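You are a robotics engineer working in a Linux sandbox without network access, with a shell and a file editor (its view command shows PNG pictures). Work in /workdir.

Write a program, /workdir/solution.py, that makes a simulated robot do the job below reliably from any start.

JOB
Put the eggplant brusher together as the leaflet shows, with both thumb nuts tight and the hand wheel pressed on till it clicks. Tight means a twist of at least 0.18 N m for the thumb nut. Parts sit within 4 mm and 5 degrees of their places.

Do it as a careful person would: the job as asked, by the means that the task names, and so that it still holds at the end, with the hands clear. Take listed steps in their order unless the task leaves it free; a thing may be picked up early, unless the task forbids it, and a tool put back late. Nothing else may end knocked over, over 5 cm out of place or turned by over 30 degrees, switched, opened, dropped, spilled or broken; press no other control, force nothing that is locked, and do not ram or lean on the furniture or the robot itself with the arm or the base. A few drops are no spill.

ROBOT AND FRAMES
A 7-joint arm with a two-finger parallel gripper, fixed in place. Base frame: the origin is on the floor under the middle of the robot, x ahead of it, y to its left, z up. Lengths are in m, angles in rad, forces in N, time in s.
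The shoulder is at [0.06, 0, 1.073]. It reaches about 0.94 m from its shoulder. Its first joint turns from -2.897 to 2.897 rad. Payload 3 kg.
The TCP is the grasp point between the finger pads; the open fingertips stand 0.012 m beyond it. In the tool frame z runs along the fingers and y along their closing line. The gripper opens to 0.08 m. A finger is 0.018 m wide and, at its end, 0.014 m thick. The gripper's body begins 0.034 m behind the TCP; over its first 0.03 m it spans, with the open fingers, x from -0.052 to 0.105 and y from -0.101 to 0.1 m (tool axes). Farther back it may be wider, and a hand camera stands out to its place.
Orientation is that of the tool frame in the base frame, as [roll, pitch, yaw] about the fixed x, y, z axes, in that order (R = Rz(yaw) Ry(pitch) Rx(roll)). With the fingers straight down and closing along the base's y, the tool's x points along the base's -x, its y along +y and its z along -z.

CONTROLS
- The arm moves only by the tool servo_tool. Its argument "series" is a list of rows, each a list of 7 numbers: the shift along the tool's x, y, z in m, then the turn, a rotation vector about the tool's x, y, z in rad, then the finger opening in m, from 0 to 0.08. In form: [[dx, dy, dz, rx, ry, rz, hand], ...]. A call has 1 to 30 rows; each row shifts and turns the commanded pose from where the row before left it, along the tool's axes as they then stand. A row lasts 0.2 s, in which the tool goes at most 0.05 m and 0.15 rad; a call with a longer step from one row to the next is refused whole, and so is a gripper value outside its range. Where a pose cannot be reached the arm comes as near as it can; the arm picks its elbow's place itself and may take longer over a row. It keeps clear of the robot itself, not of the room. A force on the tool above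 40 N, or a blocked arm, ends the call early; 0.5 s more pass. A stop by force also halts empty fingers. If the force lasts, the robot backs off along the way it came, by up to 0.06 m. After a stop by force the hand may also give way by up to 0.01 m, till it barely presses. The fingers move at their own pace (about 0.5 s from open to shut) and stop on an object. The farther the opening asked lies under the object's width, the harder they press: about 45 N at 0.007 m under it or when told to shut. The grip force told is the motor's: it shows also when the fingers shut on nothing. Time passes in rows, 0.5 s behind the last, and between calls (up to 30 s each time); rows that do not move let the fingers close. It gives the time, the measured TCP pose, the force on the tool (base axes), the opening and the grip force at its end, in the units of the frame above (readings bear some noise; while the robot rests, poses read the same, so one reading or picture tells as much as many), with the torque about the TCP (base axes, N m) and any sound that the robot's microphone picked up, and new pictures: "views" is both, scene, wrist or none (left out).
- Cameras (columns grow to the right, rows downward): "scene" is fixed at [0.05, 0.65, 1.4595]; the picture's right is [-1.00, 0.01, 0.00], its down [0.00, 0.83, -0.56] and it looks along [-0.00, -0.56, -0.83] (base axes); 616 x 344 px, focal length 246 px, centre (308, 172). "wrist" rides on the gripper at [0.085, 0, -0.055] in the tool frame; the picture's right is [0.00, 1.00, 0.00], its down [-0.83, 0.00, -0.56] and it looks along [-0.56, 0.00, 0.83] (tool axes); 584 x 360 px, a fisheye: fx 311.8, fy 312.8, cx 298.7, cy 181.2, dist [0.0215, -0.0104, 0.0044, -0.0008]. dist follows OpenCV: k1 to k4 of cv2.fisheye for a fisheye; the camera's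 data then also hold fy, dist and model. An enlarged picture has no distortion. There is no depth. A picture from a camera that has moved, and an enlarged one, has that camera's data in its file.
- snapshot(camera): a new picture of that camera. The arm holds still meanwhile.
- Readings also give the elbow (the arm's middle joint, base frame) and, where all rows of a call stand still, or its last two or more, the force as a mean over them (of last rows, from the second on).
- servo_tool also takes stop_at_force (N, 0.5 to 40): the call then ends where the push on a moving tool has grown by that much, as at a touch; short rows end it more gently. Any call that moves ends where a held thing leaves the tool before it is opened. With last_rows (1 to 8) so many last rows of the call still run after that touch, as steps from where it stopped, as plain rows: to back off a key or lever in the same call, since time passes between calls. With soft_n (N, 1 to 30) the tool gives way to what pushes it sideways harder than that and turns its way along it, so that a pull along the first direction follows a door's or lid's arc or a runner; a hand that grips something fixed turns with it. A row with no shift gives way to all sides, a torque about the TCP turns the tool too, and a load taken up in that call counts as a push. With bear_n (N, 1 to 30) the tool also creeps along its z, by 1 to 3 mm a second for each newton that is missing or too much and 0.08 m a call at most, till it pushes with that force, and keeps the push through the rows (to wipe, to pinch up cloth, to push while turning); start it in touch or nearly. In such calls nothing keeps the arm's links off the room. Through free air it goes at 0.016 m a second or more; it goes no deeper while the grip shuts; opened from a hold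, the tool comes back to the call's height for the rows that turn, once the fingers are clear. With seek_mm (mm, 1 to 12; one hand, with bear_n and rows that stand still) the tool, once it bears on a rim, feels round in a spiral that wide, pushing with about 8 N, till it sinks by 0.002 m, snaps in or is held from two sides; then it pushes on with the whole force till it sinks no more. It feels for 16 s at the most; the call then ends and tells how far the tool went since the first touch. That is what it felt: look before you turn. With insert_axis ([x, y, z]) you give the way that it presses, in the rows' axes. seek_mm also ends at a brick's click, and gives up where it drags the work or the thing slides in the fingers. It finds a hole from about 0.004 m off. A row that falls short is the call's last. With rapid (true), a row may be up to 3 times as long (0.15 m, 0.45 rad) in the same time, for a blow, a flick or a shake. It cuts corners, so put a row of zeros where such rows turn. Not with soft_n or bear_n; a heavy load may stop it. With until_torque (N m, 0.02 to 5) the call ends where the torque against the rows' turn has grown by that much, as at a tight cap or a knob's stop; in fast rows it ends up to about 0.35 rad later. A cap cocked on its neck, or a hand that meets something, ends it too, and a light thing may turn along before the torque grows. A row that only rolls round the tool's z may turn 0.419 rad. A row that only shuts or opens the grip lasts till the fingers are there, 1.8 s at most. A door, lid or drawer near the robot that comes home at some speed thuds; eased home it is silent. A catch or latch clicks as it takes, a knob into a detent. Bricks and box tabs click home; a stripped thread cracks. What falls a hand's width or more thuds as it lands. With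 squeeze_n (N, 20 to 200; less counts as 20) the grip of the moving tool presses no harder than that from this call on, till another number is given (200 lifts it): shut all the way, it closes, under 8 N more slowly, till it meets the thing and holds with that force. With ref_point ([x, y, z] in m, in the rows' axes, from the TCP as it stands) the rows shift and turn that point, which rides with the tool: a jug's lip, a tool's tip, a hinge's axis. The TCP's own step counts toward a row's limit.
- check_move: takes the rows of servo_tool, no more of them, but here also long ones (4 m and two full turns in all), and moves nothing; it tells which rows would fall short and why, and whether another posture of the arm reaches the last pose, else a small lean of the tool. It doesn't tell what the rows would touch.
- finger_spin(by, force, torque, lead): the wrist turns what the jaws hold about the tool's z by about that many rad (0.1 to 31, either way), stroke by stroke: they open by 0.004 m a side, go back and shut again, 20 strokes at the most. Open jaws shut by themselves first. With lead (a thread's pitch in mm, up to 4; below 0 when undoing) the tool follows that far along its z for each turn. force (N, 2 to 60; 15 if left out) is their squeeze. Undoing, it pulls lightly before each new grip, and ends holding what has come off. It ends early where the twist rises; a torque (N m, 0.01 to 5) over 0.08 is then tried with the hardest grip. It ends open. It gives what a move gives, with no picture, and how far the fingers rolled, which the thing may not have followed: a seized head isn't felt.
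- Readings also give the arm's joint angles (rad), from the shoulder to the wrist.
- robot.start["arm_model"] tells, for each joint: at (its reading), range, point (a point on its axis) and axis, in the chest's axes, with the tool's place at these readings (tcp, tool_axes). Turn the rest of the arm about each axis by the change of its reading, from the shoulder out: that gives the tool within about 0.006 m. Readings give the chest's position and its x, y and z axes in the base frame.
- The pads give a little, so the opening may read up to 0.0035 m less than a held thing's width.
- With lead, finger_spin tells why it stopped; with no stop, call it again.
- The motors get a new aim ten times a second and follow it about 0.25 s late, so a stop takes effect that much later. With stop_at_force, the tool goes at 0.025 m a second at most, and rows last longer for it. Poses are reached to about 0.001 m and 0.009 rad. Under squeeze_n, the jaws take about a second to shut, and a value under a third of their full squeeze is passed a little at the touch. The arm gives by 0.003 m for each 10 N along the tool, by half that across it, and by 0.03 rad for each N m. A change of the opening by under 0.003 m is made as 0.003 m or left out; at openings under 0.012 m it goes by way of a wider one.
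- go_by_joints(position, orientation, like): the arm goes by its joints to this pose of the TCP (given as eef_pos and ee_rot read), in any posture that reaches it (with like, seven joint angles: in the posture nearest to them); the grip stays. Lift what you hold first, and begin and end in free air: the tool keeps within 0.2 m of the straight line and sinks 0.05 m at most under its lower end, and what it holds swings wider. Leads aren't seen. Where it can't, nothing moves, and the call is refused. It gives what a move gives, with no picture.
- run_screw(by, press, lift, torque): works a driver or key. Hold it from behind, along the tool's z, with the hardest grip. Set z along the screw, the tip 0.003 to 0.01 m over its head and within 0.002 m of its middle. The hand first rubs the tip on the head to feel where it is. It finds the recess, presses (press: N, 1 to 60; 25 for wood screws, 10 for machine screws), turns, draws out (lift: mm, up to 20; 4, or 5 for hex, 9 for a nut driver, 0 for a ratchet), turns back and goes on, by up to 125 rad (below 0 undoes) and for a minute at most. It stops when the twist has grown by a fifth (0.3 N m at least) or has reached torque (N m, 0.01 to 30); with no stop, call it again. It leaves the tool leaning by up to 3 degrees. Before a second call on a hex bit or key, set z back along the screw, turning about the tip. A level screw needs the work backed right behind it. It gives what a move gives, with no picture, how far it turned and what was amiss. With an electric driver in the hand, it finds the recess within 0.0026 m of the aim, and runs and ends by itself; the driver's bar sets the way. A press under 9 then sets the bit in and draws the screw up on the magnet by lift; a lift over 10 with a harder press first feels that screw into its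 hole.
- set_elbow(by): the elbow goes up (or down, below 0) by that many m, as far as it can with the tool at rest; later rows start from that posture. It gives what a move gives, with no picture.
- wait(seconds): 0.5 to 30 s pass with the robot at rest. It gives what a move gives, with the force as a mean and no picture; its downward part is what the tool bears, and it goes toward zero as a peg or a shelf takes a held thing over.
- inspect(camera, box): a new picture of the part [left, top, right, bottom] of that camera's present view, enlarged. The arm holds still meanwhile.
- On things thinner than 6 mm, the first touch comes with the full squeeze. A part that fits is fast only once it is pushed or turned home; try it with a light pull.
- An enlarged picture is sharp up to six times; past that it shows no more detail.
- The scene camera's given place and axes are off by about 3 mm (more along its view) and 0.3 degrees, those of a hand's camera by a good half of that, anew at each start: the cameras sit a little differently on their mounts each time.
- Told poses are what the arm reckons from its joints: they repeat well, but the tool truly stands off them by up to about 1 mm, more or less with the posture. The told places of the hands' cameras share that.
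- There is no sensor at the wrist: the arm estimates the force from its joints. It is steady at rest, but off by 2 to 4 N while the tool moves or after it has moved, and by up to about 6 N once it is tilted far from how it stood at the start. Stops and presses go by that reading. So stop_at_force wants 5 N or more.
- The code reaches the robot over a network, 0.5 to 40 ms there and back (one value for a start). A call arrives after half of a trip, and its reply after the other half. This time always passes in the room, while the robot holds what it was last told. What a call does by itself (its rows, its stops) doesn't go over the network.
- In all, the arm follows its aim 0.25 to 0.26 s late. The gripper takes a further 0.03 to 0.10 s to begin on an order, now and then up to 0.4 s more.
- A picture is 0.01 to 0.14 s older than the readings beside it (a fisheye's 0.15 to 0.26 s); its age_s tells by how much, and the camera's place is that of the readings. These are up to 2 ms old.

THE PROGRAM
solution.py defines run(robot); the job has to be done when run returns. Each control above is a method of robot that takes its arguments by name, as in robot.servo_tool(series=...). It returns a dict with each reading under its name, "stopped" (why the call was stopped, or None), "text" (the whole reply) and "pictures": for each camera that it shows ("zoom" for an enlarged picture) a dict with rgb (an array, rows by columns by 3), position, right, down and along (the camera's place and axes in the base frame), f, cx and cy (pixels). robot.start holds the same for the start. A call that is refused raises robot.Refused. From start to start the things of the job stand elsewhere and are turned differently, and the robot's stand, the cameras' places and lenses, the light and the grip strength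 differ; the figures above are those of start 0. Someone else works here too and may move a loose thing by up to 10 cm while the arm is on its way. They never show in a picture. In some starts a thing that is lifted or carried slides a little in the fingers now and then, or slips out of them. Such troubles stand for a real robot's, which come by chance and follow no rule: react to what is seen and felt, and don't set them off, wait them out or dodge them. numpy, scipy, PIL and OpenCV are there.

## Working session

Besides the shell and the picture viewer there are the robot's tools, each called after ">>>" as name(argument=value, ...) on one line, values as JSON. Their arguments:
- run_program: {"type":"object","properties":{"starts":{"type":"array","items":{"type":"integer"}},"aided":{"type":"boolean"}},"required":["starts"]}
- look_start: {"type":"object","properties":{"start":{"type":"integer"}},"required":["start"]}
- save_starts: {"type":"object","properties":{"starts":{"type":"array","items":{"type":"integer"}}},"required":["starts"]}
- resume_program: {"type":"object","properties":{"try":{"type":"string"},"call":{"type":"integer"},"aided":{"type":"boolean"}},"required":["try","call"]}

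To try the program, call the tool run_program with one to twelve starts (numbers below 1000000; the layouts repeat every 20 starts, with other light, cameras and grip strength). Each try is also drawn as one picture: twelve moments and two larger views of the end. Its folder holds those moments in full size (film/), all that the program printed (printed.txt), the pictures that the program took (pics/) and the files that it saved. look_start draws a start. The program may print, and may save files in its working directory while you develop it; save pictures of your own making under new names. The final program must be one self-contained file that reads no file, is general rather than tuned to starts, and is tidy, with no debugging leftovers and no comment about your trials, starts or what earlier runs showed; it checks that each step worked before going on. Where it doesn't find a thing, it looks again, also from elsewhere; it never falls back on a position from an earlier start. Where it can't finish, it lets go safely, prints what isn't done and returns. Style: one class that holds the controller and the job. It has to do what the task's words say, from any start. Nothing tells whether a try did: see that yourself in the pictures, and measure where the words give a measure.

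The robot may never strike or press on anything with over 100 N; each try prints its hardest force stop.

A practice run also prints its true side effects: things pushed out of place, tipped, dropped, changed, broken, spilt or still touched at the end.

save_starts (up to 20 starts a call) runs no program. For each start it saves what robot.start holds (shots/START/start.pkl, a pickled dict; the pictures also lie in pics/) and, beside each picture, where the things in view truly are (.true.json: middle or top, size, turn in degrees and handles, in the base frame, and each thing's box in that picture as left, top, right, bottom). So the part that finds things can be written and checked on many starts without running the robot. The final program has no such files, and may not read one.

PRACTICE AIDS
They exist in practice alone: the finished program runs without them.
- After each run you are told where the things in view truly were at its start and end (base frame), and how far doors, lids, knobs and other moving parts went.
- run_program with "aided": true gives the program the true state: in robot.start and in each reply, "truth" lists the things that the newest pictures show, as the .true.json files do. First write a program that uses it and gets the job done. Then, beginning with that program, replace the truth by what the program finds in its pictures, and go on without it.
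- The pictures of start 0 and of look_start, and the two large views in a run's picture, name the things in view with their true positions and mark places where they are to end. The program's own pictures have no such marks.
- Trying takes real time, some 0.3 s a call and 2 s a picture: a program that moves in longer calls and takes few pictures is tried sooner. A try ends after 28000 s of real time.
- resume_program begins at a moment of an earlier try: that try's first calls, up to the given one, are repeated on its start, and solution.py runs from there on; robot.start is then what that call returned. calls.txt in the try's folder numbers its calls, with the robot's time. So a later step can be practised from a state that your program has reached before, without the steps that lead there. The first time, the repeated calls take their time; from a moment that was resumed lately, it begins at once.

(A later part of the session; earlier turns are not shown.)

```bash
cd /workdir; sed -n 1,500p dev/d_job.py
```

```text
# ---------------------------------------------------------------- the controller and the job

USUAL_BENCH = 0.74  # only where the search begins; the height is then measured
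TRAVEL = 0.15  # the hand and its load cross the bench this high
ELBOW_BEND = 0.74  # the elbow is never asked to stretch straighter than this
RESERVE = 0.004  # reach kept in hand, since a part never sits in the fingers quite as planned
TRIES = 10
PITCH = 1.0  # mm, of the studs
TWIST = 0.3  # N m, safely above what counts as tight
LIFTS = np.arange(0, 0.08, 0.015)[:, None] * UP
FRAME_DRAG = 0.095  # the radius at which the bench's friction acts on the frame


class Setback(Exception):
    """A step went wrong in a way that a new look and another try may mend."""


class Assembler:
    def __init__(self, robot):
        self.robot = robot
        self.state = robot.start
        self.aim = self.tool
        self.opening = min(self.state["finger_gap"], 0.08)
        self.arm = robot.start["arm_model"]
        self.chest = np.array(robot.start["chest position"])
        self.shoulder = self.chest + self.arm["point"][1]
        self.lens = robot.start["pictures"]["wrist"]
        axes = np.array([self.lens["right"], self.lens["down"], self.lens["along"]]).T
        self.camera = inv(self.tool) @ pose(self.lens["position"], turn(turn_vector(axes)))
        self.facing = np.degrees(np.arctan2(*(self.tool[:3, 3] - self.shoulder)[1::-1]))
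        self.mount = np.eye(4)
        self.gains = None
        self.bench = USUAL_BENCH
        self.centre = None  # where the frame stood at first, in the midst of the kit
        self.station = None  # where the robot last left the frame
        self.outline = None
        self.things = [Bag(name=name, kind=PARTS[name], T=None, seat=None, home=None, dropped=False, trail=[],
                           missed=[]) for name in KIT]
        self.frame, self.guard, self.board = self.things[:3]
        self.leaflet = Bag(name="leaflet", kind=LEAFLET, T=None)
        self.fixtures = []
        self.area = None
        self.tries = 0
        self.held = None
        self.hold = None
        self.clicked = False

    # ------------------------------------------------------------ moving the arm

    @property
    def tool(self):
        return pose(self.state["eef_pos"], Rotation.from_euler("xyz", self.state["ee_rot"]).as_matrix())

    def call(self, control, **arguments):
        self.state = getattr(self.robot, control)(**arguments)
        self.clicked |= any(sound in str(self.state.get("heard")) for sound in ("snap", "click"))
        if self.held and self.state["finger_gap"] < self.hold.gap - min(0.004, 0.6 * self.hold.gap):
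            self.aim = self.tool
            self.lose_hold()
        return self.state["stopped"]

    def lose_hold(self):
        thing, self.held = self.held, None
        thing.T, thing.dropped = None, True
        raise Setback(f"the {thing.name} slipped out of the fingers")

    def follow(self, targets, step=0.04, **options):
        """Moves the tool straight from pose to pose; tells why it stopped, if it did."""
        path = []
        for start, target in zip([self.aim, *targets], targets):
            way, swing = target[:3, 3] - start[:3, 3], turn_vector(start[:3, :3].T @ target[:3, :3])
            count = int(max(norm(way) / step, norm(swing) / 0.13)) + 1
            path += [blend(start, target, (i + 1) / count) for i in range(count)]
        for first in range(0, len(path), 30):
            rows = []
            for T in path[first:first + 30]:
                change = inv(self.aim) @ T
                row = np.round(np.r_[change[:3, 3], turn_vector(change[:3, :3])], 4)
                self.aim = self.aim @ pose(row[:3], turn(row[3:]))
                rows.append(row.tolist() + [self.opening])
            stopped = self.call("servo_tool", series=rows, **options)
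            if stopped:
                self.aim = self.tool
                return stopped
        return None

    def glide(self, target, **options):
        """Moves the tool straight to a pose; tells whether it got there without a stop."""
        start = self.aim
        stopped = self.follow([target], **options)
        if stopped and "row's line" in stopped:
            way = target[:3, 3] - start[:3, 3]
            self.aim = blend(start, target, (self.tool[:3, 3] - start[:3, 3]) @ way / max(way @ way, 1e-9))
        return not stopped

    def move(self, target, **options):
        if not self.glide(target, **options):
            raise Setback("the hand was stopped on its way")
        if norm(self.tool[:3, 3] - target[:3, 3]) > 0.012:
            self.aim = self.tool
            raise Setback("the hand fell short of its aim")

    def creep(self, target):
        """A move close to things, which ends at a touch."""
        self.move(target, step=0.005, stop_at_force=9)

    def settle(self):
        """Lets the arm come to rest in free air; if it stands off its aim, the next move makes up for that."""
        self.call("wait", seconds=0.5)
        if norm(self.tool[:3, 3] - self.aim[:3, 3]) > 0.8 * MM:
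            self.aim = pose(self.tool[:3, 3], self.aim[:3, :3])
        if norm(turn_vector(self.tool[:3, :3].T @ self.aim[:3, :3])) > 0.012:
            self.aim = pose(self.aim[:3, 3], self.tool[:3, :3])

    def set_opening(self, opening):
        self.opening = float(np.clip(opening, 0, 0.08))
        for _ in range(2):
            self.call("servo_tool", series=[[0, 0, 0, 0, 0, 0, self.opening]] * 2)
            if abs(self.state["finger_gap"] - self.opening) < 0.003 or not opening and self.state["finger_force"] > 15:
                break

    def raised(self, poses):
        """The poses lifted till the hand and its load are at the travelling height."""
        body = [(hand(0.08), np.eye(4))] + ([(self.held.kind.blocks, self.hold.T)] if self.held else [])
        lowest = (poses[..., 2, :3] @ block_corners(gather(body)).reshape(-1, 3).T).min(-1) + poses[..., 2, 3]
        return shifted(poses, np.maximum(self.bench + TRAVEL - lowest, 0)[..., None] * UP)

    def climb(self, start):
        """The way from a pose up to the travelling height; at full stretch the arm draws in as it goes."""
        above = self.raised(start)
        if self.reaches(above[None])[0]:
            return [above]
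        inward = unit((self.shoulder - start[:3, 3]) * (1, 1, 0))
        rungs = np.array([[shifted(blend(start, above, share), back * inward) for back in np.arange(0, 0.1, 0.006)]
                          for share in (0.25, 0.5, 0.75, 1)])
        fine = self.reaches(rungs.reshape(-1, 4, 4)).reshape(4, -1)
        return list(rungs[range(4), fine.argmax(1)])

    def rise(self):
        if self.raised(self.aim)[2, 3] > self.aim[2, 3] + 0.003:
            for T in self.climb(self.aim):
                self.move(T)

    def travel(self, target):
        """Up, across by the joints, and down to a pose."""
        self.rise()
        *below, above = self.climb(target)
        joints, _ = self.postures(above[None])
        try:
            stopped = self.call("go_by_joints", position=above[:3, 3].tolist(), like=joints[0].tolist(),
                                orientation=Rotation.from_matrix(above[:3, :3]).as_euler("xyz").tolist())
            self.aim = self.tool
        except self.robot.Refused:
            stopped = not self.glide(above)
        if stopped:
            raise Setback("the arm was stopped on its way across")
        if above[2, 3] > target[2, 3] + 0.002:
            for T in below[::-1] + [target]:
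                self.move(T)

    def carry(self, target):
        """Takes the held thing straight across till it hovers over a pose, no higher than the things below call for."""
        joints, goal = np.array(self.state["joint angles"]), self.postures(target[None])[0][0]
        way = target[:3, 3] - self.aim[:3, 3]
        shares = np.linspace(0, 1, 3 + int(max(norm(way) / 0.015, np.abs(goal - joints).max() / 0.12)))[:, None]
        path = self.kinematics(joints + shares * (goal - joints))[0]
        path[:, :3, 3] = self.aim[:3, 3] + shares * (way + 0.025 * UP)
        path[0], path[-1] = self.aim, shifted(target, 0.025 * UP)
        around = self.obstacles(path[:, :3, 3])
        lifts = np.zeros(len(path))
        for lift in np.arange(0, 0.2, 0.01):
            poses = shifted(path, lift * UP)
            lifts[(clearance(poses, hand(self.hold.gap), around) < 0.012)
                  | (clearance(poses @ self.hold.T, self.held.kind.blocks, around) < 0.012)] = lift + 0.01
        lifts = np.minimum(np.maximum.accumulate(np.r_[lifts[1:], 0].clip(lifts)),
                           np.maximum.accumulate(np.r_[0, lifts[:-1]].clip(lifts)[::-1])[::-1])
        path = shifted(path, lifts[:, None] * UP)
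        if not self.reaches(path).all() or self.follow(path):
            self.travel(path[-1])

    def kinematics(self, joints):
        """Tool poses for rows of joint angles, with the joints' axes and points."""
        T = np.tile(pose(self.chest), (len(joints), 1, 1))
        axes, points = [], []
        for i in range(7):
            axis, point = unit(np.array(self.arm["axis"][i])), np.array(self.arm["point"][i])
            axes.append(T[:, :3, :3] @ axis)
            points.append(T[:, :3, :3] @ point + T[:, :3, 3])
            step = np.tile(np.eye(4), (len(joints), 1, 1))
            step[:, :3, :3] = turn((joints[:, i, None] - self.arm["at"][i]) * axis)
            step[:, :3, 3] = point - step[:, :3, :3] @ point
            T = T @ step
        return T @ pose(self.arm["tcp"], np.array(self.arm["tool_axes"]).T), np.stack(axes, 1), np.stack(points, 1)

    def postures(self, poses):
        """Joint angles with the elbow up for some poses, and which of the poses they reach."""
        low, high = (np.array(self.arm["range"]) + (0.1, -0.1)).T
        low[3] = ELBOW_BEND
        wrist = poses[:, :3, 3] - 0.2 * poses[:, :3, 2] - self.shoulder
        joints = np.tile([0.0, 0.3, 0.0, 1.8, 0.0, 1.0, 0.0], (len(poses), 1))
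        joints[:, 0] = np.arctan2(wrist[:, 1], wrist[:, 0])
        middle = (low[6] + high[6]) / 2
        heading = np.arctan2(-poses[:, 0, 1], poses[:, 1, 1])
        joints[:, 6] = (joints[:, 0] - heading - middle + np.pi) % (2 * np.pi) - np.pi + middle
        for _ in range(30):
            T, axes, points = self.kinematics(joints)
            error = np.c_[poses[:, :3, 3] - T[:, :3, 3], 0.3 * turn_vector(poses[:, :3, :3] @ T[:, :3, :3].swapaxes(1, 2))]
            J = np.concatenate([np.cross(axes, T[:, None, :3, 3] - points), 0.3 * axes], 2)
            pull = J @ error[..., None]
            stuck = (joints <= low) & (pull[..., 0] < 0) | (joints >= high) & (pull[..., 0] > 0)
            damping = np.array([1, 1, 100, 1, 1, 1, 1]) * 1e-4 + stuck
            step = np.linalg.solve(J @ J.swapaxes(1, 2) + damping[:, None] * np.eye(7), pull)[..., 0]
            joints = np.clip(joints + step / np.maximum(np.abs(step).max(1, keepdims=True) / 0.4, 1), low, high)
        fine = norm(error, axis=1) < MM
        deep = fine & (points[:, 5, 2] < self.bench + 0.17)
        if deep.any():
            wrists = np.array([pose(point) for point in points[deep, 5]])
            fine[deep] = clearance(wrists, WRIST, self.obstacles(points[deep, 5])) > 0
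        return joints, fine

    def reaches(self, *paths):
        """For stacks of poses of equal length: where all of them can be reached."""
        return self.postures(np.concatenate(paths))[1].reshape(len(paths), -1).all(0)

    # ------------------------------------------------------------ what stands where

    def others(self, *but):
        """The things whose places are known, with the seated ones where the frame now has them."""
        for thing in self.things:
            if thing.seat:
                thing.T = None if self.frame.T is None else self.frame.T @ thing.home
        return [t for t in self.things + self.fixtures + [self.leaflet]
                if t.T is not None and t is not self.held and not any(t is b for b in but)]

    def carried(self, thing):
        """A thing, with the parts that are seated on it."""
        return [thing] + [t for t in self.things if t.seat and thing is self.frame]

    def beside(self, thing):
        return self.others(*self.carried(thing))

    def obstacles(self, near, *but, dip=0):
        """The bench and the blocks within the hand's sweep of some points; dip: mm of room under the bench's edge."""
        bench = [(blocks([(-2000, 2000, -2000, 2000, -100, -dip)]), pose(self.bench * UP))]
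        if dip:
            middle, (length, width), yaw = cv2.minAreaRect(self.outline * 1000)
            top = blocks([(-length / 2 - 6, length / 2 + 6, -width / 2 - 6, width / 2 + 6, -100, 0)])
            bench.append((top, drawn(*middle, self.bench / MM, angles(z=yaw))))
        around = gather(bench + [(t.kind.blocks, t.T) for t in self.others(*but)])
        close = norm(around.centres[:, None] - np.atleast_2d(near), axis=2).min(1) - norm(around.halves, axis=1) < 0.25
        return Bag(centres=around.centres[close], halves=around.halves[close], axes=around.axes[close])

    def picture(self, point, half):
        """An enlarged picture from where the hand is, reaching about half a width round a point."""
        self.settle()
        x, y, z = apply(inv(self.tool @ self.camera), point)
        pixel = self.lens["f"] * np.arctan2(np.hypot(x, y), z) * unit(np.array([x, y])) + (self.lens["cx"], self.lens["cy"])
        size = np.array(self.lens["rgb"].shape[1::-1])
        side = np.clip(self.lens["f"] * np.arctan2(half, norm([x, y, z])), 25, size[1] / 2)
        pixel = np.clip(pixel, side, size - side)
        reply = self.robot.inspect(camera="wrist", box=[int(v) for v in np.r_[pixel - side, pixel + side]])
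        picture = reply["pictures"]["zoom"]
        if self.gains is None:
            self.gains = white_balance(picture["rgb"])
        if self.gains is None:
            return None
        view = make_view(picture, self.gains, self.mount, gather([(blocks(fingers(self.state["finger_gap"])), self.tool)]))
        self.mark_field(view)
        return view

    def mark_field(self, view):
        """Marks the part of a view where loose things can be: the bench before the leaflet."""
        pixels = np.stack(np.meshgrid(np.arange(0, view.shape[1], 4), np.arange(0, view.shape[0], 4)), -1)
        points = on_level(view, pixels, self.bench + 0.01)
        field = np.ones(pixels.shape[:2], bool) if self.outline is None else self.on_bench(points, -0.01)
        if self.leaflet.T is not None:
            field &= (points - self.leaflet.T[:3, 3]) @ np.cross(UP, self.leaflet.T[:3, 0]) < 0.03
            field &= ~paint(view.shape, outlines(view, LEAFLET, self.leaflet.T))[::4, ::4]
        view.field = cv2.resize(np.uint8(field), view.shape[::-1]) > 0

    def on_bench(self, points, margin):
        return inset(self.outline, points) > margin

    def ground(self, thing):
        """The height of the bench under a thing, or of the board if the thing's middle is over that."""
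        if self.board.T is not None:
            slab = apply(self.board.T, self.board.kind.corners)
            if inset(hull(slab), apply(thing.T, thing.kind.middle)) > 0:
                return self.bench + self.board.kind.height
        return self.bench

    def viewpoints(self, points, distance, elevation, count, but=(), start=0):
        """Tool poses that see some points well and from different sides; start turns the first one (degrees)."""
        centre = points.mean(0)
        outward = np.degrees(np.arctan2(*(centre - self.shoulder)[1::-1]))
        options = np.array(list(product(range(-180, 180, 15), (0, 9, -9, 18, -18))), float)
        poses = []
        for heading, steeper in options:
            R = angles(z=outward + heading) @ angles(y=min(elevation + steeper, 88) + 90) @ angles(z=90)
            poses.append(pose(centre - distance * R[:, 2], R @ angles(x=-5)) @ inv(self.camera))
        poses = np.array(poses)
        around = self.obstacles(centre + 0.1 * UP, *but)
        fine = self.reaches(poses, self.raised(poses)) & (clearance(poses, hand(0.08), around) > 0.025)
        if not fine.any():
            return []
        options, poses = options[fine], poses[fine]
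        hidden = [behind_blocks(around, points, (T @ self.camera)[:3, 3]).mean() for T in poses]
        cost = 150 * np.array(hidden) + np.abs(options[:, 1])
        apart = np.abs((options[:, 0] - start - 75 * self.tries + 180) % 360 - 180)
        chosen = [np.argmin(cost + 0.2 * apart)]
        while len(chosen) < count:
            apart = np.abs((options[:, :1] - options[chosen, 0] + 180) % 360 - 180).min(1)
            chosen.append(np.argmin(cost + np.maximum(100 - apart, 0) + 0.1 * np.abs(options[:, 0])))
        return poses[sorted(set(chosen), key=lambda i: options[i, 0])]

    def look(self, points, half, distance, elevation, count=1, **choice):
        points = np.atleast_2d(points)
        views = []
        for T in self.viewpoints(points, distance, elevation, count, **choice):
            self.travel(T)
            views.append(self.picture(points.mean(0), half))
        return [v for v in views if v]

    def look_at(self, thing, least=0.0):
        """Two close views of a thing from different sides; other ones at each try."""
        self.set_opening(0.08)
        return self.look(apply(thing.T, thing.kind.corners), max(thing.kind.size / 2 + 0.06, least), 0.3,
                         61 - 10 * (self.tries % 2), 2, but=self.carried(thing), start=50)

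    def remeasure(self, thing, views, spread):
        others = self.beside(thing)
        maps = [shrink(v, thing.kind, others, apply(thing.T, thing.kind.corners)[:, 2].min()) for v in views]
        return measure(views, maps, thing.kind, thing.T, others, spread)

    def search(self, thing, views, heights, guess=None, least=FOUND):
        """Looks for a thing in the views, at some heights over the bench; it is then known, or not."""
        flat = thing.name in ("frame", "board", "packet")
        find = detect(views, thing.kind, self.beside(thing), self.bench + (0 if flat else heights[0]),
                      LEVEL if flat else LOOSE, (0,) if flat else heights - heights[0], guess, least, thing.dropped,
                      thing.missed if least < SURE else (), self.station if thing is self.frame else None)
        thing.T = find.T if find and self.on_bench(apply(find.T, thing.kind.middle), -0.01) else None
        return thing.T is not None

    def update(self, views, *but):
        """Checks the loose things that the views show; tells whether one is not where it was."""
        gone = []
        for thing in self.things:
            if thing.T is None or thing.seat or any(thing is b for b in but):
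                continue
            centre = apply(thing.T, thing.kind.middle)
            if not any(in_picture(v, project(v, centre), -thing.kind.size / 4 * pixels_per_m(v, centre)) for v in views):
                continue
            fit = self.remeasure(thing, views, STANDING if thing.name in ("frame", "board") else KNOWN)
            if fit.denied:
                gone.append(thing)
            elif fit.seen > 0.4 and fit.score > FOUND:
                thing.T = fit.T
        for thing in gone:
            thing.T = None
        return bool(gone)

    def find_frame(self):
        """Wide looks round the robot, till the frame shows with the bench round it."""
        ring = np.array([angles(z=a)[:, 0] * 0.135 for a in range(0, 360, 10)])
        for swing in (0, 40, -40, 80, -80, 120, -120):
            outward = angles(z=self.facing + swing + 13 * self.tries)[:, 0]
            self.gains = None
            views = self.look((self.shoulder + 0.62 * outward) * (1, 1, 0) + self.bench * UP, 0.42, 0.62, 68)
            self.chart(views)
            find = detect(views, self.frame.kind, [], self.bench, (20, 20, 20, 0.1, 0.1, 10))
            self.outline = self.gains = None
            if find and find.score > SURE and has_colour(views, "bench", apply(find.T, ring)).mean() > 0.15:
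                self.frame.T = find.T
                return views
        raise Setback("the frame is not in sight")

    def calibrate(self):
        """Measures the frame, the bench's height and the camera's mount together, from views all round and a touch."""
        kind = self.frame.kind
        views = self.look(apply(self.frame.T, kind.corners), 0.16, 0.36, 61, 4, but=[self.frame])
        find = detect(views, kind, [], self.frame.T[2, 3], (10, 10, 10, 0.1, 0.1, 10), np.arange(-0.06, 0.061, 0.006))
        if not find:
            self.frame.T = None
            raise Setback("the frame is not where it was")
        T = find.T
        for touched in (False, True):
            self.mount = np.eye(4)
            for view in views:
                view.T = view.told
            T, quality = fit_edges(views, kind, T, T, (5, 5, 0.01 if touched else 5, 0.01, 0.01, 2), [],
                                   (6, 4, 3, 2, 1.5, 1, 0.7, 0.5, 0.5), self.mount)
            self.frame.T, self.bench = T, T[2, 3]
            if quality < 0.5:
                raise Setback("the views of the frame disagree")
            if not touched:
                T = shifted(T, self.touch_wall() * UP)

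    def touch_wall(self):
        """Feels for the top of a wall of the frame; how far above the seen place it is."""
        spots = np.array([self.frame.T @ drawn(x, y, 87, angles(z=z) @ DOWN)
                          for x, y, z in product((87, -87), (-52, 44), (0, 180))])
        spots = spots[self.reaches(spots, self.raised(spots))]
        if not len(spots):
            raise Setback("the frame is out of reach")
        spot = min(spots, key=lambda T: norm(T[:3, 3] - self.shoulder))
        self.set_opening(0)
        self.travel(shifted(spot, 0.04 * UP))
        self.creep(shifted(spot, 0.007 * UP))
        touched = not self.glide(shifted(spot, -0.01 * UP), step=0.001, stop_at_force=6)
        above = self.tool[2, 3] - spot[2, 3]
        self.rise()
        self.set_opening(0.08)
        if not touched:
            raise Setback("the frame's wall was not felt")
        return above

    def survey(self, wanted=()):
        """Overviews of the bench; finds whatever is not known, with more views while something wanted is missing."""
        self.set_opening(0.08)
        out = unit((self.centre - self.shoulder) * (1, 1, 0))
        rounds = [[(-0.08, -0.2, 0), (-0.08, 0, 0), (-0.08, 0.22, 0)],
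                  [(-0.05, -0.12, 90), (-0.05, 0.14, -90)],
                  [(-0.22, -0.3, 0), (-0.22, 0.35, 0), (0.05, -0.38, 0), (0.05, 0.42, 0)]]
        views = []
        for stops in rounds:
            for ahead, left, side in stops:
                views += self.look(self.centre + ahead * out + left * np.cross(UP, out), 0.25, 0.5, 74, start=side)
            self.chart(views)
            self.update(views)
            for least, thing in product((SURE, FOUND), self.things):
                if thing.T is None and not thing.seat:
                    if self.search(thing, views, np.arange(0, 0.1 if thing.dropped else 0.021, 0.004), least=least):
                        self.take_note(thing, views)
            if all(t.T is not None for t in [self.frame, *wanted]):
                return
        for thing in self.things:
            thing.missed.clear()
        raise Setback("not found: " + ", ".join(t.name for t in [self.frame, *wanted] if t.T is None))

    def chart(self, views):
        """Adds what the views show of the bench top to its outline."""
        points = [bench_points(v, self.bench) for v in views] + [self.outline] * (self.outline is not None)
        if sum(map(len, points)) > 2:
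            self.outline = hull(np.vstack(points))
        for view in views:
            self.mark_field(view)

    def take_note(self, thing, views):
        """What a newly found thing tells about its surroundings."""
        brushes = [t for t in self.things if t.name.endswith("brush") and t.T is not None]
        if thing is self.board:
            holder = self.centre if self.guard.T is None else self.guard.T[:3, 3]
            if apply(inv(thing.T), holder)[1] < 0:
                thing.T = thing.T @ pose(R=angles(z=180))
            back = thing.T[:3, 1] * np.sign(thing.T[:3, 1] @ (thing.T[:3, 3] - self.shoulder))
            edge = find_leaflet(views, self.centre, back)
            if edge is not None:
                self.leaflet.T = edge @ pose(R=angles(x=-30))
            for view in views:
                self.mark_field(view)
        elif len(brushes) == 2 and not self.fixtures:
            centre = np.mean([t.T[:3, 3] for t in brushes], 0) * (1, 1, 0) + self.bench * UP
            yaw = np.degrees(np.arctan2(brushes[1].T[1, 0], brushes[1].T[0, 0]))
            self.fixtures.append(Bag(name="roller rest", kind=ROLLER_REST, T=pose(centre, angles(z=yaw))))

    def locate(self, thing):
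        """Measures a thing and its neighbours from two sides."""
        kind = thing.kind
        middle, low = apply(thing.T, kind.middle), apply(thing.T, kind.corners)[:, 2].min() - self.bench
        views = self.look_at(thing)
        moved = self.update(views, thing)
        if not self.search(thing, views, np.arange(max(low - 0.02, 0), max(low, 0) + 0.02, 0.002), thing.T):
            thing.missed.append(middle)
            raise Setback(f"the {thing.name} is not where it was")
        level = levelled(kind, thing.T)
        if attitude_gap(kind, level, thing.T) < 3:
            sunk = max(self.ground(thing) - apply(level, kind.corners)[:, 2].min(), 0)
            thing.T = shifted(level, sunk * UP)
            thing.T = self.remeasure(thing, views, (2, 2, 0.1 if sunk else 1, 0.1, 0.1, 2)).T
        if moved:
            T = thing.T
            self.survey([thing])
            if norm(thing.T[:3, 3] - T[:3, 3]) > 0.005:
                raise Setback(f"the {thing.name} has been moved")
            thing.T = T

    # ------------------------------------------------------------ choosing grips

    def room(self, poses, openings, around, ways=(np.zeros(3),)):
        """The hand's clearance at poses, backed off from them along its fingers, and shifted by other ways."""
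        result = np.zeros(len(poses))
        for opening in np.unique(openings):
            some = poses[openings == opening]
            path = [shifted(some, -back * some[:, :3, 2]) for back in (0.012, 0.025)] + [shifted(some, w) for w in ways]
            result[openings == opening] = clearance(np.concatenate(path), hand(opening), around).reshape(len(path), -1).min(0)
        return result

    def screened(self, thing, tools):
        """At which poses of the tool other things stand between the hand camera and a part."""
```

```bash
cd /workdir; sed -n 500,890p dev/d_job.py
```

```text
        """At which poses of the tool other things stand between the hand camera and a part."""
        around = self.obstacles(thing.T[:3, 3], thing)
        points = apply(thing.T, thing.kind.middle) + 0.012 * np.array([[1, 0, 1], [-1, 0, 1], [0, 1, 1], [0, -1, 1]])
        return np.array([behind_blocks(around, points, eye).any() for eye in (tools @ self.camera)[:, :3, 3]])

    def pick_costs(self, thing, picks, widths, dip=0):
        """What it costs to take a thing with the tool at each pose, and how far to open beyond its width."""
        around = self.obstacles(thing.T[:3, 3], thing, dip=dip)
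        here = gather([(around, np.eye(4)), (thing.kind.blocks, thing.T)])
        margins = np.array([0.012, 0.008, 0.005])
        costs = np.array([crowding(self.room(picks, widths + m, here), 0.0007) for m in margins])
        cost = costs.min(0)
        fine = np.flatnonzero(np.isfinite(cost))
        if len(fine):
            cost[fine] += 15 * self.screened(thing, picks[fine])
            free = self.room(picks[fine], widths[fine] + margins[-1], around, LIFTS[1:]) > 0
            cost[fine[~(free & self.reaches(picks[fine], self.raised(picks[fine])))]] = np.inf
        return cost, margins[costs.argmin(0)]

    def snags(self, thing, poses):
        """Whether a thing that went through some poses would run into something that it doesn't touch at the first."""
        gaps = clearance(poses, thing.kind.blocks, self.obstacles(poses[:, :3, 3], thing))
        return gaps.min() < min(gaps[0], 0) - 0.002

    def put_costs(self, thing, puts, widths, entry):
        """What it costs to set a thing down with the tool at each pose, and how far to open beyond its width."""
        there = self.obstacles(puts[:, :3, 3], thing)
        margins = np.array([0.008, 0.0036])
        least, reserve = (-0.0018, 0) if thing is self.held else (-0.0008, RESERVE)
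        costs = np.array([crowding(self.room(puts, widths + m, there, (0 * entry, entry)), least) for m in margins])
        costs = costs / 2 + [[0], [3]]
        cost = costs.min(0)
        fine = np.flatnonzero(np.isfinite(cost))
        if len(fine):
            far = shifted(puts[fine], reserve * unit((puts[fine, :3, 3] - self.shoulder) * (1, 1, 0)))
            cost[fine[~self.reaches(far, shifted(far, entry), self.raised(far))]] = np.inf
        return cost, margins[costs.argmin(0)]

    def plan(self, thing, goals, extra, entry, slant=MOST_LEAN, tip=0, closing=0 * UP):
        """The best grip and goal for a thing, which enters its goal from goal + entry; a held thing keeps its grip.

        tip: the thing is let go this many degrees off its goal, swung round the closing line, and settles by itself.
        closing: the way that the tool's y has to point.
        """
        kind = thing.kind
        if thing is self.held:
            grips, widths, cost = inv(self.hold.T)[None], np.array([self.hold.width]), np.zeros(1)
            pick_cost = np.zeros(1)
        elif self.snags(thing, np.array([shifted(thing.T, lift) for lift in LIFTS])):
            return None
        else:
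            upright = (lean(thing.T @ kind.grips) < MOST_LEAN) & ((thing.T @ kind.grips)[:, :3, 1] @ closing >= 0)
            grips, widths = kind.grips[upright], kind.widths[upright]
            cost = kind.costs[upright] + 0.6 * lean(thing.T @ grips)
            pick_cost = np.full(len(grips), np.nan)
        margins = np.zeros(len(grips))
        tipped = grips @ pose(R=angles(y=tip))
        slants = np.degrees(np.arccos(np.clip(-goals[:, 2, :3] @ tipped[:, :3, 2].T, -1, 1)))
        slants[clearance(shifted(goals, entry), kind.blocks, self.obstacles(goals[:, :3, 3], thing)) < 0.001] = 180
        cost = cost + 0.8 * slants + extra[:, None]
        pairs = np.argwhere(slants < slant)[np.argsort(cost[slants < slant], kind="stable")]
        best = Bag(cost=np.inf)
        while len(pairs) and cost[tuple(pairs[0])] < best.cost:
            (g, i), pairs = pairs[:300].T, pairs[300:]
            new = np.unique(i[np.isnan(pick_cost[i])])
            if len(new):
                pick_cost[new], margins[new] = self.pick_costs(thing, thing.T @ grips[new], widths[new])
                pairs = pairs[~np.isinf(pick_cost[pairs[:, 1]])]
            total = cost[g, i] + pick_cost[i]
            g, i, total = (v[total < best.cost] for v in (g, i, total))
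            if len(g):
                put_cost, release = self.put_costs(thing, goals[g] @ tipped[i], widths[i], entry)
                k = np.argmin(total + put_cost)
                if total[k] + put_cost[k] < best.cost:
                    g, i = g[k], i[k]
                    best = Bag(cost=total[k] + put_cost[k], goal=goals[g] @ tipped[i] @ inv(grips[i]), index=g,
                               grip=grips[i], width=widths[i], margin=margins[i], release=release[k])
        return best if np.isfinite(best.cost) else None

    def plan_seat(self, thing, seat, closing=0 * UP):
        goals = self.frame.T @ seat.poses
        return self.plan(thing, goals, 6 * (1 - goals[:, 2, 2]), self.frame.T[:3, :3] @ seat.entry,
                         seat.slant + 4 * (thing is self.held), closing=closing)

    def free_spots(self, thing):
        """A few places on the bench where the kit was laid out, clear of other things and within easy reach."""
        radius = thing.kind.size / 2
        x, y = np.meshgrid(*[np.arange(-0.4, 0.41, 0.02)] * 2)
        points = self.centre + np.c_[x.ravel(), y.ravel(), 0 * x.ravel()]
        points = points[self.on_bench(points, radius + 0.02) & (inset(self.area, points) > radius - 0.07)]
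        around = gather([(t.kind.blocks, t.T) for t in self.others(thing)])
        local = np.einsum("hnmi,mij->hnmj", (LIFTS[:, None] + points)[:, :, None] - around.centres, around.axes)
        gaps = norm(np.maximum(np.abs(local) - around.halves, 0), axis=3).min(0) - radius
        tall = block_corners(around)[..., 2].max(1) > self.bench + 0.05
        merit = (np.minimum(gaps.min(1), 0.03) + 0.5 * np.minimum(gaps[:, tall].min(1), 0.1)
                 - 0.4 * np.maximum(np.abs(norm((points - self.shoulder)[:, :2], axis=1) - 0.54) - 0.1, 0))
        merit[gaps.min(1) < 0.005] = -np.inf
        spots = []
        while len(spots) < 3 and np.isfinite(merit).any():
            spots.append(points[np.argmax(merit)])
            merit[norm(points - spots[-1], axis=1) < 0.05] = -np.inf
        return spots

    def serves(self, thing, T, seat, better):
        """Whether a thing that lay at a pose could be taken for its seat, or be laid down in a better way."""
        truth = thing.T, self.held
        thing.T, self.held = T, None
        found = self.plan_seat(thing, seat) or any(next(self.plan_rests(thing, way), None) for way in better)
        thing.T, self.held = truth
        return bool(found)

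    def plan_rests(self, thing, attitudes):
        """Poses on free spots, in some attitudes and facing any way, each with a move that lays a thing there."""
        kind = thing.kind
        yaws = range(0, 360, 30 if kind.axis == 0 else 15)
        choices = list(product(enumerate(self.free_spots(thing)), attitudes, yaws))
        goals = np.array([resting(kind, angles(z=yaw) @ R, spot, self.bench) for (_, spot), R, yaw in choices])
        costs = np.array([8.0 * i for (i, _), _, _ in choices])
        for tips in [[0]] + [[kind.steady, -kind.steady]] * bool(kind.steady):
            while np.isfinite(costs).any():
                plans = [self.plan(thing, goals, costs, 0.02 * UP, tip=tip) for tip in tips]
                plan = min(filter(None, plans), key=lambda plan: plan.cost, default=None)
                if not plan:
                    break
                plan.goal = shifted(plan.goal, (self.bench - apply(plan.goal, kind.corners)[:, 2].min()) * UP)
                goal = goals[plan.index]
                yield goal, plan
                costs[[norm((T - goal)[:3, 3]) < 0.02 and attitude_gap(kind, T, goal) < 20 for T in goals]] = np.inf

    def plan_aside(self, thing, seat, tumble=True):
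        """A move to a free spot from which the thing can be taken for its seat, or else as near to that as can be.

        tumble: a thing that lies the right way up may be laid down in another way.
        """
        kind = thing.kind
        now = levelled(kind, self.tool @ self.hold.T if thing is self.held else thing.T)[:3, :3]
        homes = seat.poses[:1] if kind.axis != 0 else seat.poses[::len(seat.poses) // 7 + 1]
        rests = kind.rests[:1] if favour(kind, now) and not tumble else kind.rests[:2]
        ways = [[R @ home[:3, :3] for home in homes] for R in rests] + [[now]]
        for rank, way in enumerate(ways):
            plans = []
            for goal, plan in islice(self.plan_rests(thing, way), 12):
                plan.cost += 150 * rank
                if self.serves(thing, goal, seat, ways[:rank]):
                    return plan
                plans.append(plan)
            if plans:
                return plans[len(thing.trail) % len(plans)]
        return None

    def plan_drag(self, thing, plumb):
        """A slide into the open, unless the thing would topple or roll far.

        plumb: only if that frees a grip, with upright fingers, and not for a nut on its side.
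        """
        def merit(way):
            if not self.on_bench(corners + way, 0.01).all():
                return -np.inf
            room = self.room(shifted(thing.T @ kind.grips[good], way), kind.widths[good] + 0.008, around).max()
            rolled = norm(np.cross(way, thing.T[:3, kind.axis])) if rolls else 0
            return min(room, 0.008) - 0.1 * rolled if room > 0 or not plumb else -np.inf

        kind = thing.kind
        corners, around = apply(thing.T, kind.corners), self.obstacles(apply(thing.T, kind.middle), thing)
        good = np.argsort(kind.costs + lean(thing.T @ kind.grips))[:40]
        rolls = kind.axis is not None and abs(thing.T[2, kind.axis]) < 0.5
        if np.ptp(corners[:, 2]) > 0.035 or thing.name == "pan" or rolls and plumb:
            return None
        return self.plan_slide(thing, merit, 0.14, 12, plumb)

    def plan_ledge(self, thing):
        """A slide of the fallen guard to where a corner of it stands out over the bench's edge, or nearer to that."""
        def merit(way):
            safe = self.on_bench(centre + way + 0.4 * (corners - centre), 0).all()
            return min(-inset(self.outline, corners + way).min(), 0.045) if safe else -np.inf

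        corners, centre = apply(thing.T, thing.kind.corners), apply(thing.T, thing.kind.middle)
        return self.plan_slide(thing, merit, 0.3, 3, False) if abs(thing.T[2, 1]) > 0.5 else None

    def plan_slide(self, thing, merit, longest, step, plumb):
        """The free straight way of most merit, out of headings a step apart, and where to bear on the thing for it."""
        kind, centre = thing.kind, apply(thing.T, thing.kind.middle)
        around = self.obstacles(centre + (longest - 0.14) * np.r_[np.eye(3), -np.eye(3)], thing)
        lifted = shifted(thing.T, 0.0025 * UP)
        least = min(clearance(lifted[None], kind.blocks, around)[0], 0.0015) - 0.0007
        options = []
        for heading in range(0, 360, step):
            ways = np.arange(0.005, longest + MM, 0.005)[:, None] * angles(z=heading)[:, 0]
            gaps = np.minimum.accumulate(clearance(shifted(np.tile(lifted, (len(ways), 1, 1)), ways), kind.blocks, around))
            for way, gap in zip(ways[gaps > least][3::3], gaps[3::3]):
                been = any(norm(centre + way - place) < 0.02 for place in thing.trail)
                far = max(norm((centre + way - self.shoulder)[:2]) - 0.7, 0)
                worth = merit(way) + 0.5 * min(gap, 0.002) - 0.025 * norm(way) - 0.02 * been - 0.1 * far
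                options += [(worth, way)] * int(np.isfinite(worth))
        over = fingertips_on(thing, [(0, 0)] if plumb else [*product((0, 12, -12, 20, -20), (0, 4, -4)),
                                                            *product([0], (12, -12, 25, -25))])
        for worth, way in sorted(options, key=lambda o: -o[0])[:20]:
            touches = shifted(over, -0.004 * unit(way))  # borne on behind its middle, it won't trip forward
            room = self.room(touches, np.zeros(len(touches)), around, [share * way for share in (0, 0.33, 0.67, 1)])
            cost = crowding(room, 0.002 * plumb) + lean(touches) - 500 * np.minimum(room, 0.015)
            fine = np.flatnonzero(np.isfinite(cost))
            if len(fine):
                fine = fine[self.reaches(touches[fine], shifted(touches[fine], way), self.raised(touches[fine]))]
            if len(fine):
                return Bag(cost=-5000 * worth, touch=touches[fine[np.argmin(cost[fine])]], way=way)
        return None

    def plan_pry(self, thing, seat):
        """A pinch on a long edge of the fallen guard, with the fingers askew to it, and the way that swings it upright."""
        kind = thing.kind
        few, backs = (lean(kind.grips) < 50) & (kind.grips[:, 2, 3] > 0.075), (-7, 0, 5, 10, 13)
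        pinches = np.concatenate([drawn(0, 0, back) @ kind.grips[few] for back in backs])
        costs = np.concatenate([kind.costs[few] + 3 * back for back in backs]) + lean(pinches)
        options = []
        for T, roll in product((thing.T, thing.T @ drawn(0, 0, 85, angles(x=180))), range(0, 81, 10)):
            rise = -np.degrees(np.arctan2(T[2, 1], T[2, 2]))
            grips, gaps = askew(pinches, roll * np.sign(rise))
            fine = np.flatnonzero((gaps < 0.068) & (lean(T @ grips) < MOST_LEAN))
            if roll < abs(rise) < 100 and len(fine):
                cost, margins = self.pick_costs(thing, T @ grips[fine], gaps[fine].round(3), dip=20)
                options += [Bag(cost=c + costs[i] + 2 * roll, T=T, rise=rise, roll=roll * np.sign(rise), seat=seat,
                                pinch=pinches[i], grip=grips[i], width=gaps[i], margin=m)
                            for i, c, m in zip(fine, cost, margins) if np.isfinite(c)]
        around, shares = self.obstacles(thing.T[:3, 3], thing, dip=20), np.linspace(0, 1, 9)
        for plan in sorted(options, key=lambda plan: plan.cost)[:60]:
            grips, gaps = map(np.array, zip(*(askew(plan.pinch, (1 - share) * plan.roll) for share in shares)))
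            arc = np.array([plan.T @ pose(R=angles(x=share * plan.rise)) for share in shares]) @ grips
            for drift in (0, 0.3, 0.6, 1):  # where the arc meets things, the foot is drawn after the hand
                tools = shifted(arc, drift * shares[:, None] * (arc[0] - arc)[:, :3, 3] * (1, 1, 0))
                plates = tools @ inv(grips)
                if ((self.room(tools, gaps, around) > 0).all() and not self.snags(thing, plates)
                        and self.on_bench(plates[-1, :3, 3], 0.01) and self.reaches(tools).all()):
                    thing.T, plan.path = plan.T, inv(plan.T) @ tools[1:]
                    return plan
        return None

    def spare(self, thing, seat, frames):
        """For poses of the frame: the reach and the room left over when a part is brought to its seat plumb."""
        radii = np.arange(0.5, 1, 0.002)
        ladder = np.array([pose((self.shoulder[0] + r, self.shoulder[1], self.bench + 0.09), DOWN) for r in radii])
        span = radii[self.reaches(ladder)].max() - RESERVE
        kind, home = seat.kind, max(seat.poses, key=lambda T: T[2, 2])
        around = self.obstacles(frames[:, :3, 3], thing, *self.carried(self.frame))
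        before = frames @ shifted(home, seat.entry)
        best = np.full(len(frames), -np.inf)
        good = np.argsort(kind.costs + 1.4 * lean(home @ kind.grips), kind="stable")[:80]
        room = self.room(home @ kind.grips[good], kind.widths[good] + 0.0036, self.frame_blocks(), (0 * UP, seat.entry))
        for i in good[room > min(room.max() - MM, 0)][:6]:
            tools = np.concatenate([frames @ home, before]) @ kind.grips[i]
            reach = span - norm((tools[:, :3, 3] - self.shoulder)[:, :2], axis=1)
            room = clearance(tools, hand(kind.widths[i] + 0.008), around)
            best = np.maximum(best, np.minimum(reach, room).reshape(2, -1).min(0))
        return np.minimum(best, clearance(before, kind.blocks, around))

    def plan_shift(self, thing, seat):
        """A move of the frame that leaves more to spare at a seat."""
        return self.plan_pull(lambda frames: self.spare(thing, seat, frames)).first

    def plan_retreat(self, thing, seat):
        """A move of the frame that makes room for the hand to grip a part beside it, or else to drag it."""
        def leeway(frames):
            poses = (inv(frames)[:, None] @ tools[fine]).reshape(-1, 4, 4)
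            room = self.room(poses, np.tile(openings[fine], len(frames)), self.frame_blocks()).reshape(len(frames), -1)
            return np.minimum(room.max(1), self.spare(thing, seat, frames) + 0.003)

        kind, around = thing.kind, self.obstacles(thing.T[:3, 3], thing, *self.carried(self.frame))
        good = np.argsort(kind.costs + lean(thing.T @ kind.grips), kind="stable")[:60]
        over = fingertips_on(thing, [(0, 0)])
        for tools, openings in ((thing.T @ kind.grips[good], kind.widths[good] + 0.008), (over, np.zeros(len(over)))):
            fine = np.flatnonzero((self.room(tools, openings, around) > 0.002) & self.reaches(tools, self.raised(tools)))
            fine = fine[:12]
            best = self.plan_pull(leeway) if len(fine) else None
            if best and best.leeway > 0.002:
                return best.first
        return None

    def plan_release(self, thing, seat):
        """A move of the frame away from a part that is wedged against it."""
        def leeway(frames):
            gaps = clearance(inv(frames) @ thing.T, thing.kind.blocks, self.frame_blocks())
            return np.minimum(gaps - 0.005, self.spare(thing, seat, frames) + 0.003)

        return self.plan_pull(leeway).first

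    def frame_blocks(self):
        return gather([(self.frame.kind.blocks, np.eye(4))] + [(t.kind.blocks, t.home) for t in self.things if t.seat])

    def pulls(self, T):
        """The pulls at its walls that the frame has room for if it stands at a pose; it swings round as it follows."""
        frame, kind = self.frame, self.frame.kind
        grips = kind.grips[lean(T @ kind.grips) < 35]
        for thing in self.carried(frame)[1:]:  # the pads must shut on the wall alone
            grips = grips[clearance(grips, blocks(fingers(0)), gather([(thing.kind.blocks, thing.home)])) > 0.003]
        truth, frame.T = frame.T, T
        body, around = self.frame_blocks(), self.obstacles(T[:3, 3], *self.carried(frame))
        costs, margins = self.pick_costs(frame, T @ grips, np.full(len(grips), kind.widths[0]))
        frame.T = truth
        costs += lean(T @ grips)
        lifted = shifted(T, 0.007 * UP)
        least = min(clearance(lifted[None], body, around)[0] - 0.001, 0.005)
        ways = np.array([length * angles(z=a)[:, 0] for length in np.arange(0.01, 0.061, 0.01) for a in range(0, 360, 15)])
        for spot in np.unique(grips[np.isfinite(costs), :3, 3], axis=0):
            i = np.argmin(np.where(norm(grips[:, :3, 3] - spot, axis=1) < MM, costs, np.inf))
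            pick = T @ grips[i]
            arm = (pick - T)[:3, 3] * (1, 1, 0)
            moves = np.array([[pose(pick[:3, 3] + s * way, turn(s * np.cross(arm, way) / (arm @ arm + FRAME_DRAG ** 2)))
                               @ pose(-pick[:3, 3]) for way in ways] for s in (0.33, 0.67, 1)])
            gaps = np.minimum(clearance((moves @ lifted).reshape(-1, 4, 4), body, around),
                              clearance((moves @ pick).reshape(-1, 4, 4), hand(0.03), around)).reshape(3, -1).min(0)
            middles = (moves[-1] @ T)[:, :3, 3]
            fine = (gaps > least) & self.on_bench(middles, 0.11) & (norm(middles - self.centre, axis=1) < 0.15)
            for k in np.flatnonzero(fine & self.reaches(moves[-1] @ pick)):
                yield Bag(cost=0, grip=grips[i], width=kind.widths[0], margin=margins[i], move=moves[-1, k],
                          effort=0.0005 + 0.03 * norm(ways[k]))

    def plan_pull(self, leeway):
        """The first of the few short pulls at the frame that gain most leeway."""
        now = leeway(self.frame.T[None])[0]
        best = Bag(T=self.frame.T, first=None, effort=0.0, leeway=now, worth=now + 0.0015)
        front = [best]
        for depth in range(5):
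            if best.leeway > (0.001 if depth else 0.004):
                break
            reached = [Bag(T=pull.move @ node.T, first=node.first or pull, effort=node.effort + pull.effort)
                       for node in front for pull in self.pulls(node.T)]
            for first in range(0, len(reached), 200):
                some = reached[first:first + 200]
                for node, value in zip(some, leeway(np.array([node.T for node in some]))):
                    node.leeway, node.worth = value, min(value, 0.012) - node.effort
            front = []
            for node in sorted(reached, key=lambda node: -node.worth):
                if len(front) < 6 and all(norm((node.T - other.T)[:3] * (0.1, 0.1, 0, 1)) > 0.04 for other in front):
                    front.append(node)
            best = max([best] + front, key=lambda node: node.worth)
        return best

    def next_move(self, thing, seat):
        """The best thing to do with a loose part, as (cost, action, plan); what twice failed to move it is passed over."""
        shift, retreat, release = ((self.shift_frame, planner, seat)
                                   for planner in (self.plan_shift, self.plan_retreat, self.plan_release))
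        if thing is self.guard:
            remedies = [(self.pry, self.plan_pry, seat), shift, (self.drag, self.plan_ledge), retreat, release]
        else:
            remedies = [shift, (self.lay_aside, self.plan_aside, seat, False), (self.drag, self.plan_drag, True), retreat,
                        (self.drag, self.plan_drag, False), (self.lay_aside, self.plan_aside, seat, True), release]
        futile = sum(norm(apply(thing.T, thing.kind.middle) - place) < 0.005 for place in thing.trail) // 2
        moves = []
        for rank, (action, planner, *arguments) in enumerate([(self.fetch, self.plan_seat, seat)] + remedies):
            plan = planner(thing, *arguments)
            if plan:
                moves.append((1000 * rank + plan.cost, action, plan))
                if rank == 0 or len(moves) > futile:
                    return moves[-1]
        return moves[futile % len(moves)] if moves else (np.inf, None, None)

    # ------------------------------------------------------------ handling parts

    def reach_for(self, thing, plan):
        """Looks once more from just above, and brings the open fingers round the thing."""
        self.set_opening(plan.width + plan.margin)
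        self.travel(shifted(backed(thing.T @ plan.grip), 0.04 * UP))
        thing.T = self.still_there(thing)
        self.creep(backed(thing.T @ plan.grip))
        self.creep(thing.T @ plan.grip)

    def shut_on(self, thing, plan):
        self.set_opening(0)
        if not max(plan.width - 0.0045, 0.0007) < self.state["finger_gap"] < plan.width + 0.003:
            self.set_opening(plan.width + plan.margin)
            raise Setback(f"the fingers missed the {thing.name}")

    def take_hold(self, thing, plan):
        """Grips a part and notes how it looks between the fingers, so that a slide will show."""
        self.shut_on(thing, plan)
        miss = apply(inv(self.tool), (thing.T @ plan.grip)[:3, 3]) * (1, 0, 1)
        T = shifted(inv(plan.grip), miss)
        self.held = thing
        self.hold = Bag(T=T, seen=T, origin=thing.T, gap=self.state["finger_gap"], width=plan.width, tries=0)
        if self.screened(thing, self.tool[None])[0]:
            return
        if self.check_hold(-0.05) < 0.3:
            self.let_go(plan.margin)
            raise Setback(f"the {thing.name} is not between the fingers as it should be")
        if norm(apply(self.hold.T, thing.kind.middle) - apply(T, thing.kind.middle)) < 0.004:
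            self.hold.T = T

    def lift(self, thing, plan):
        if not self.glide(shifted(self.aim, 0.03 * UP), step=0.005, stop_at_force=15):
            self.let_go(plan.margin)
            raise Setback(f"the {thing.name} does not come free")
```

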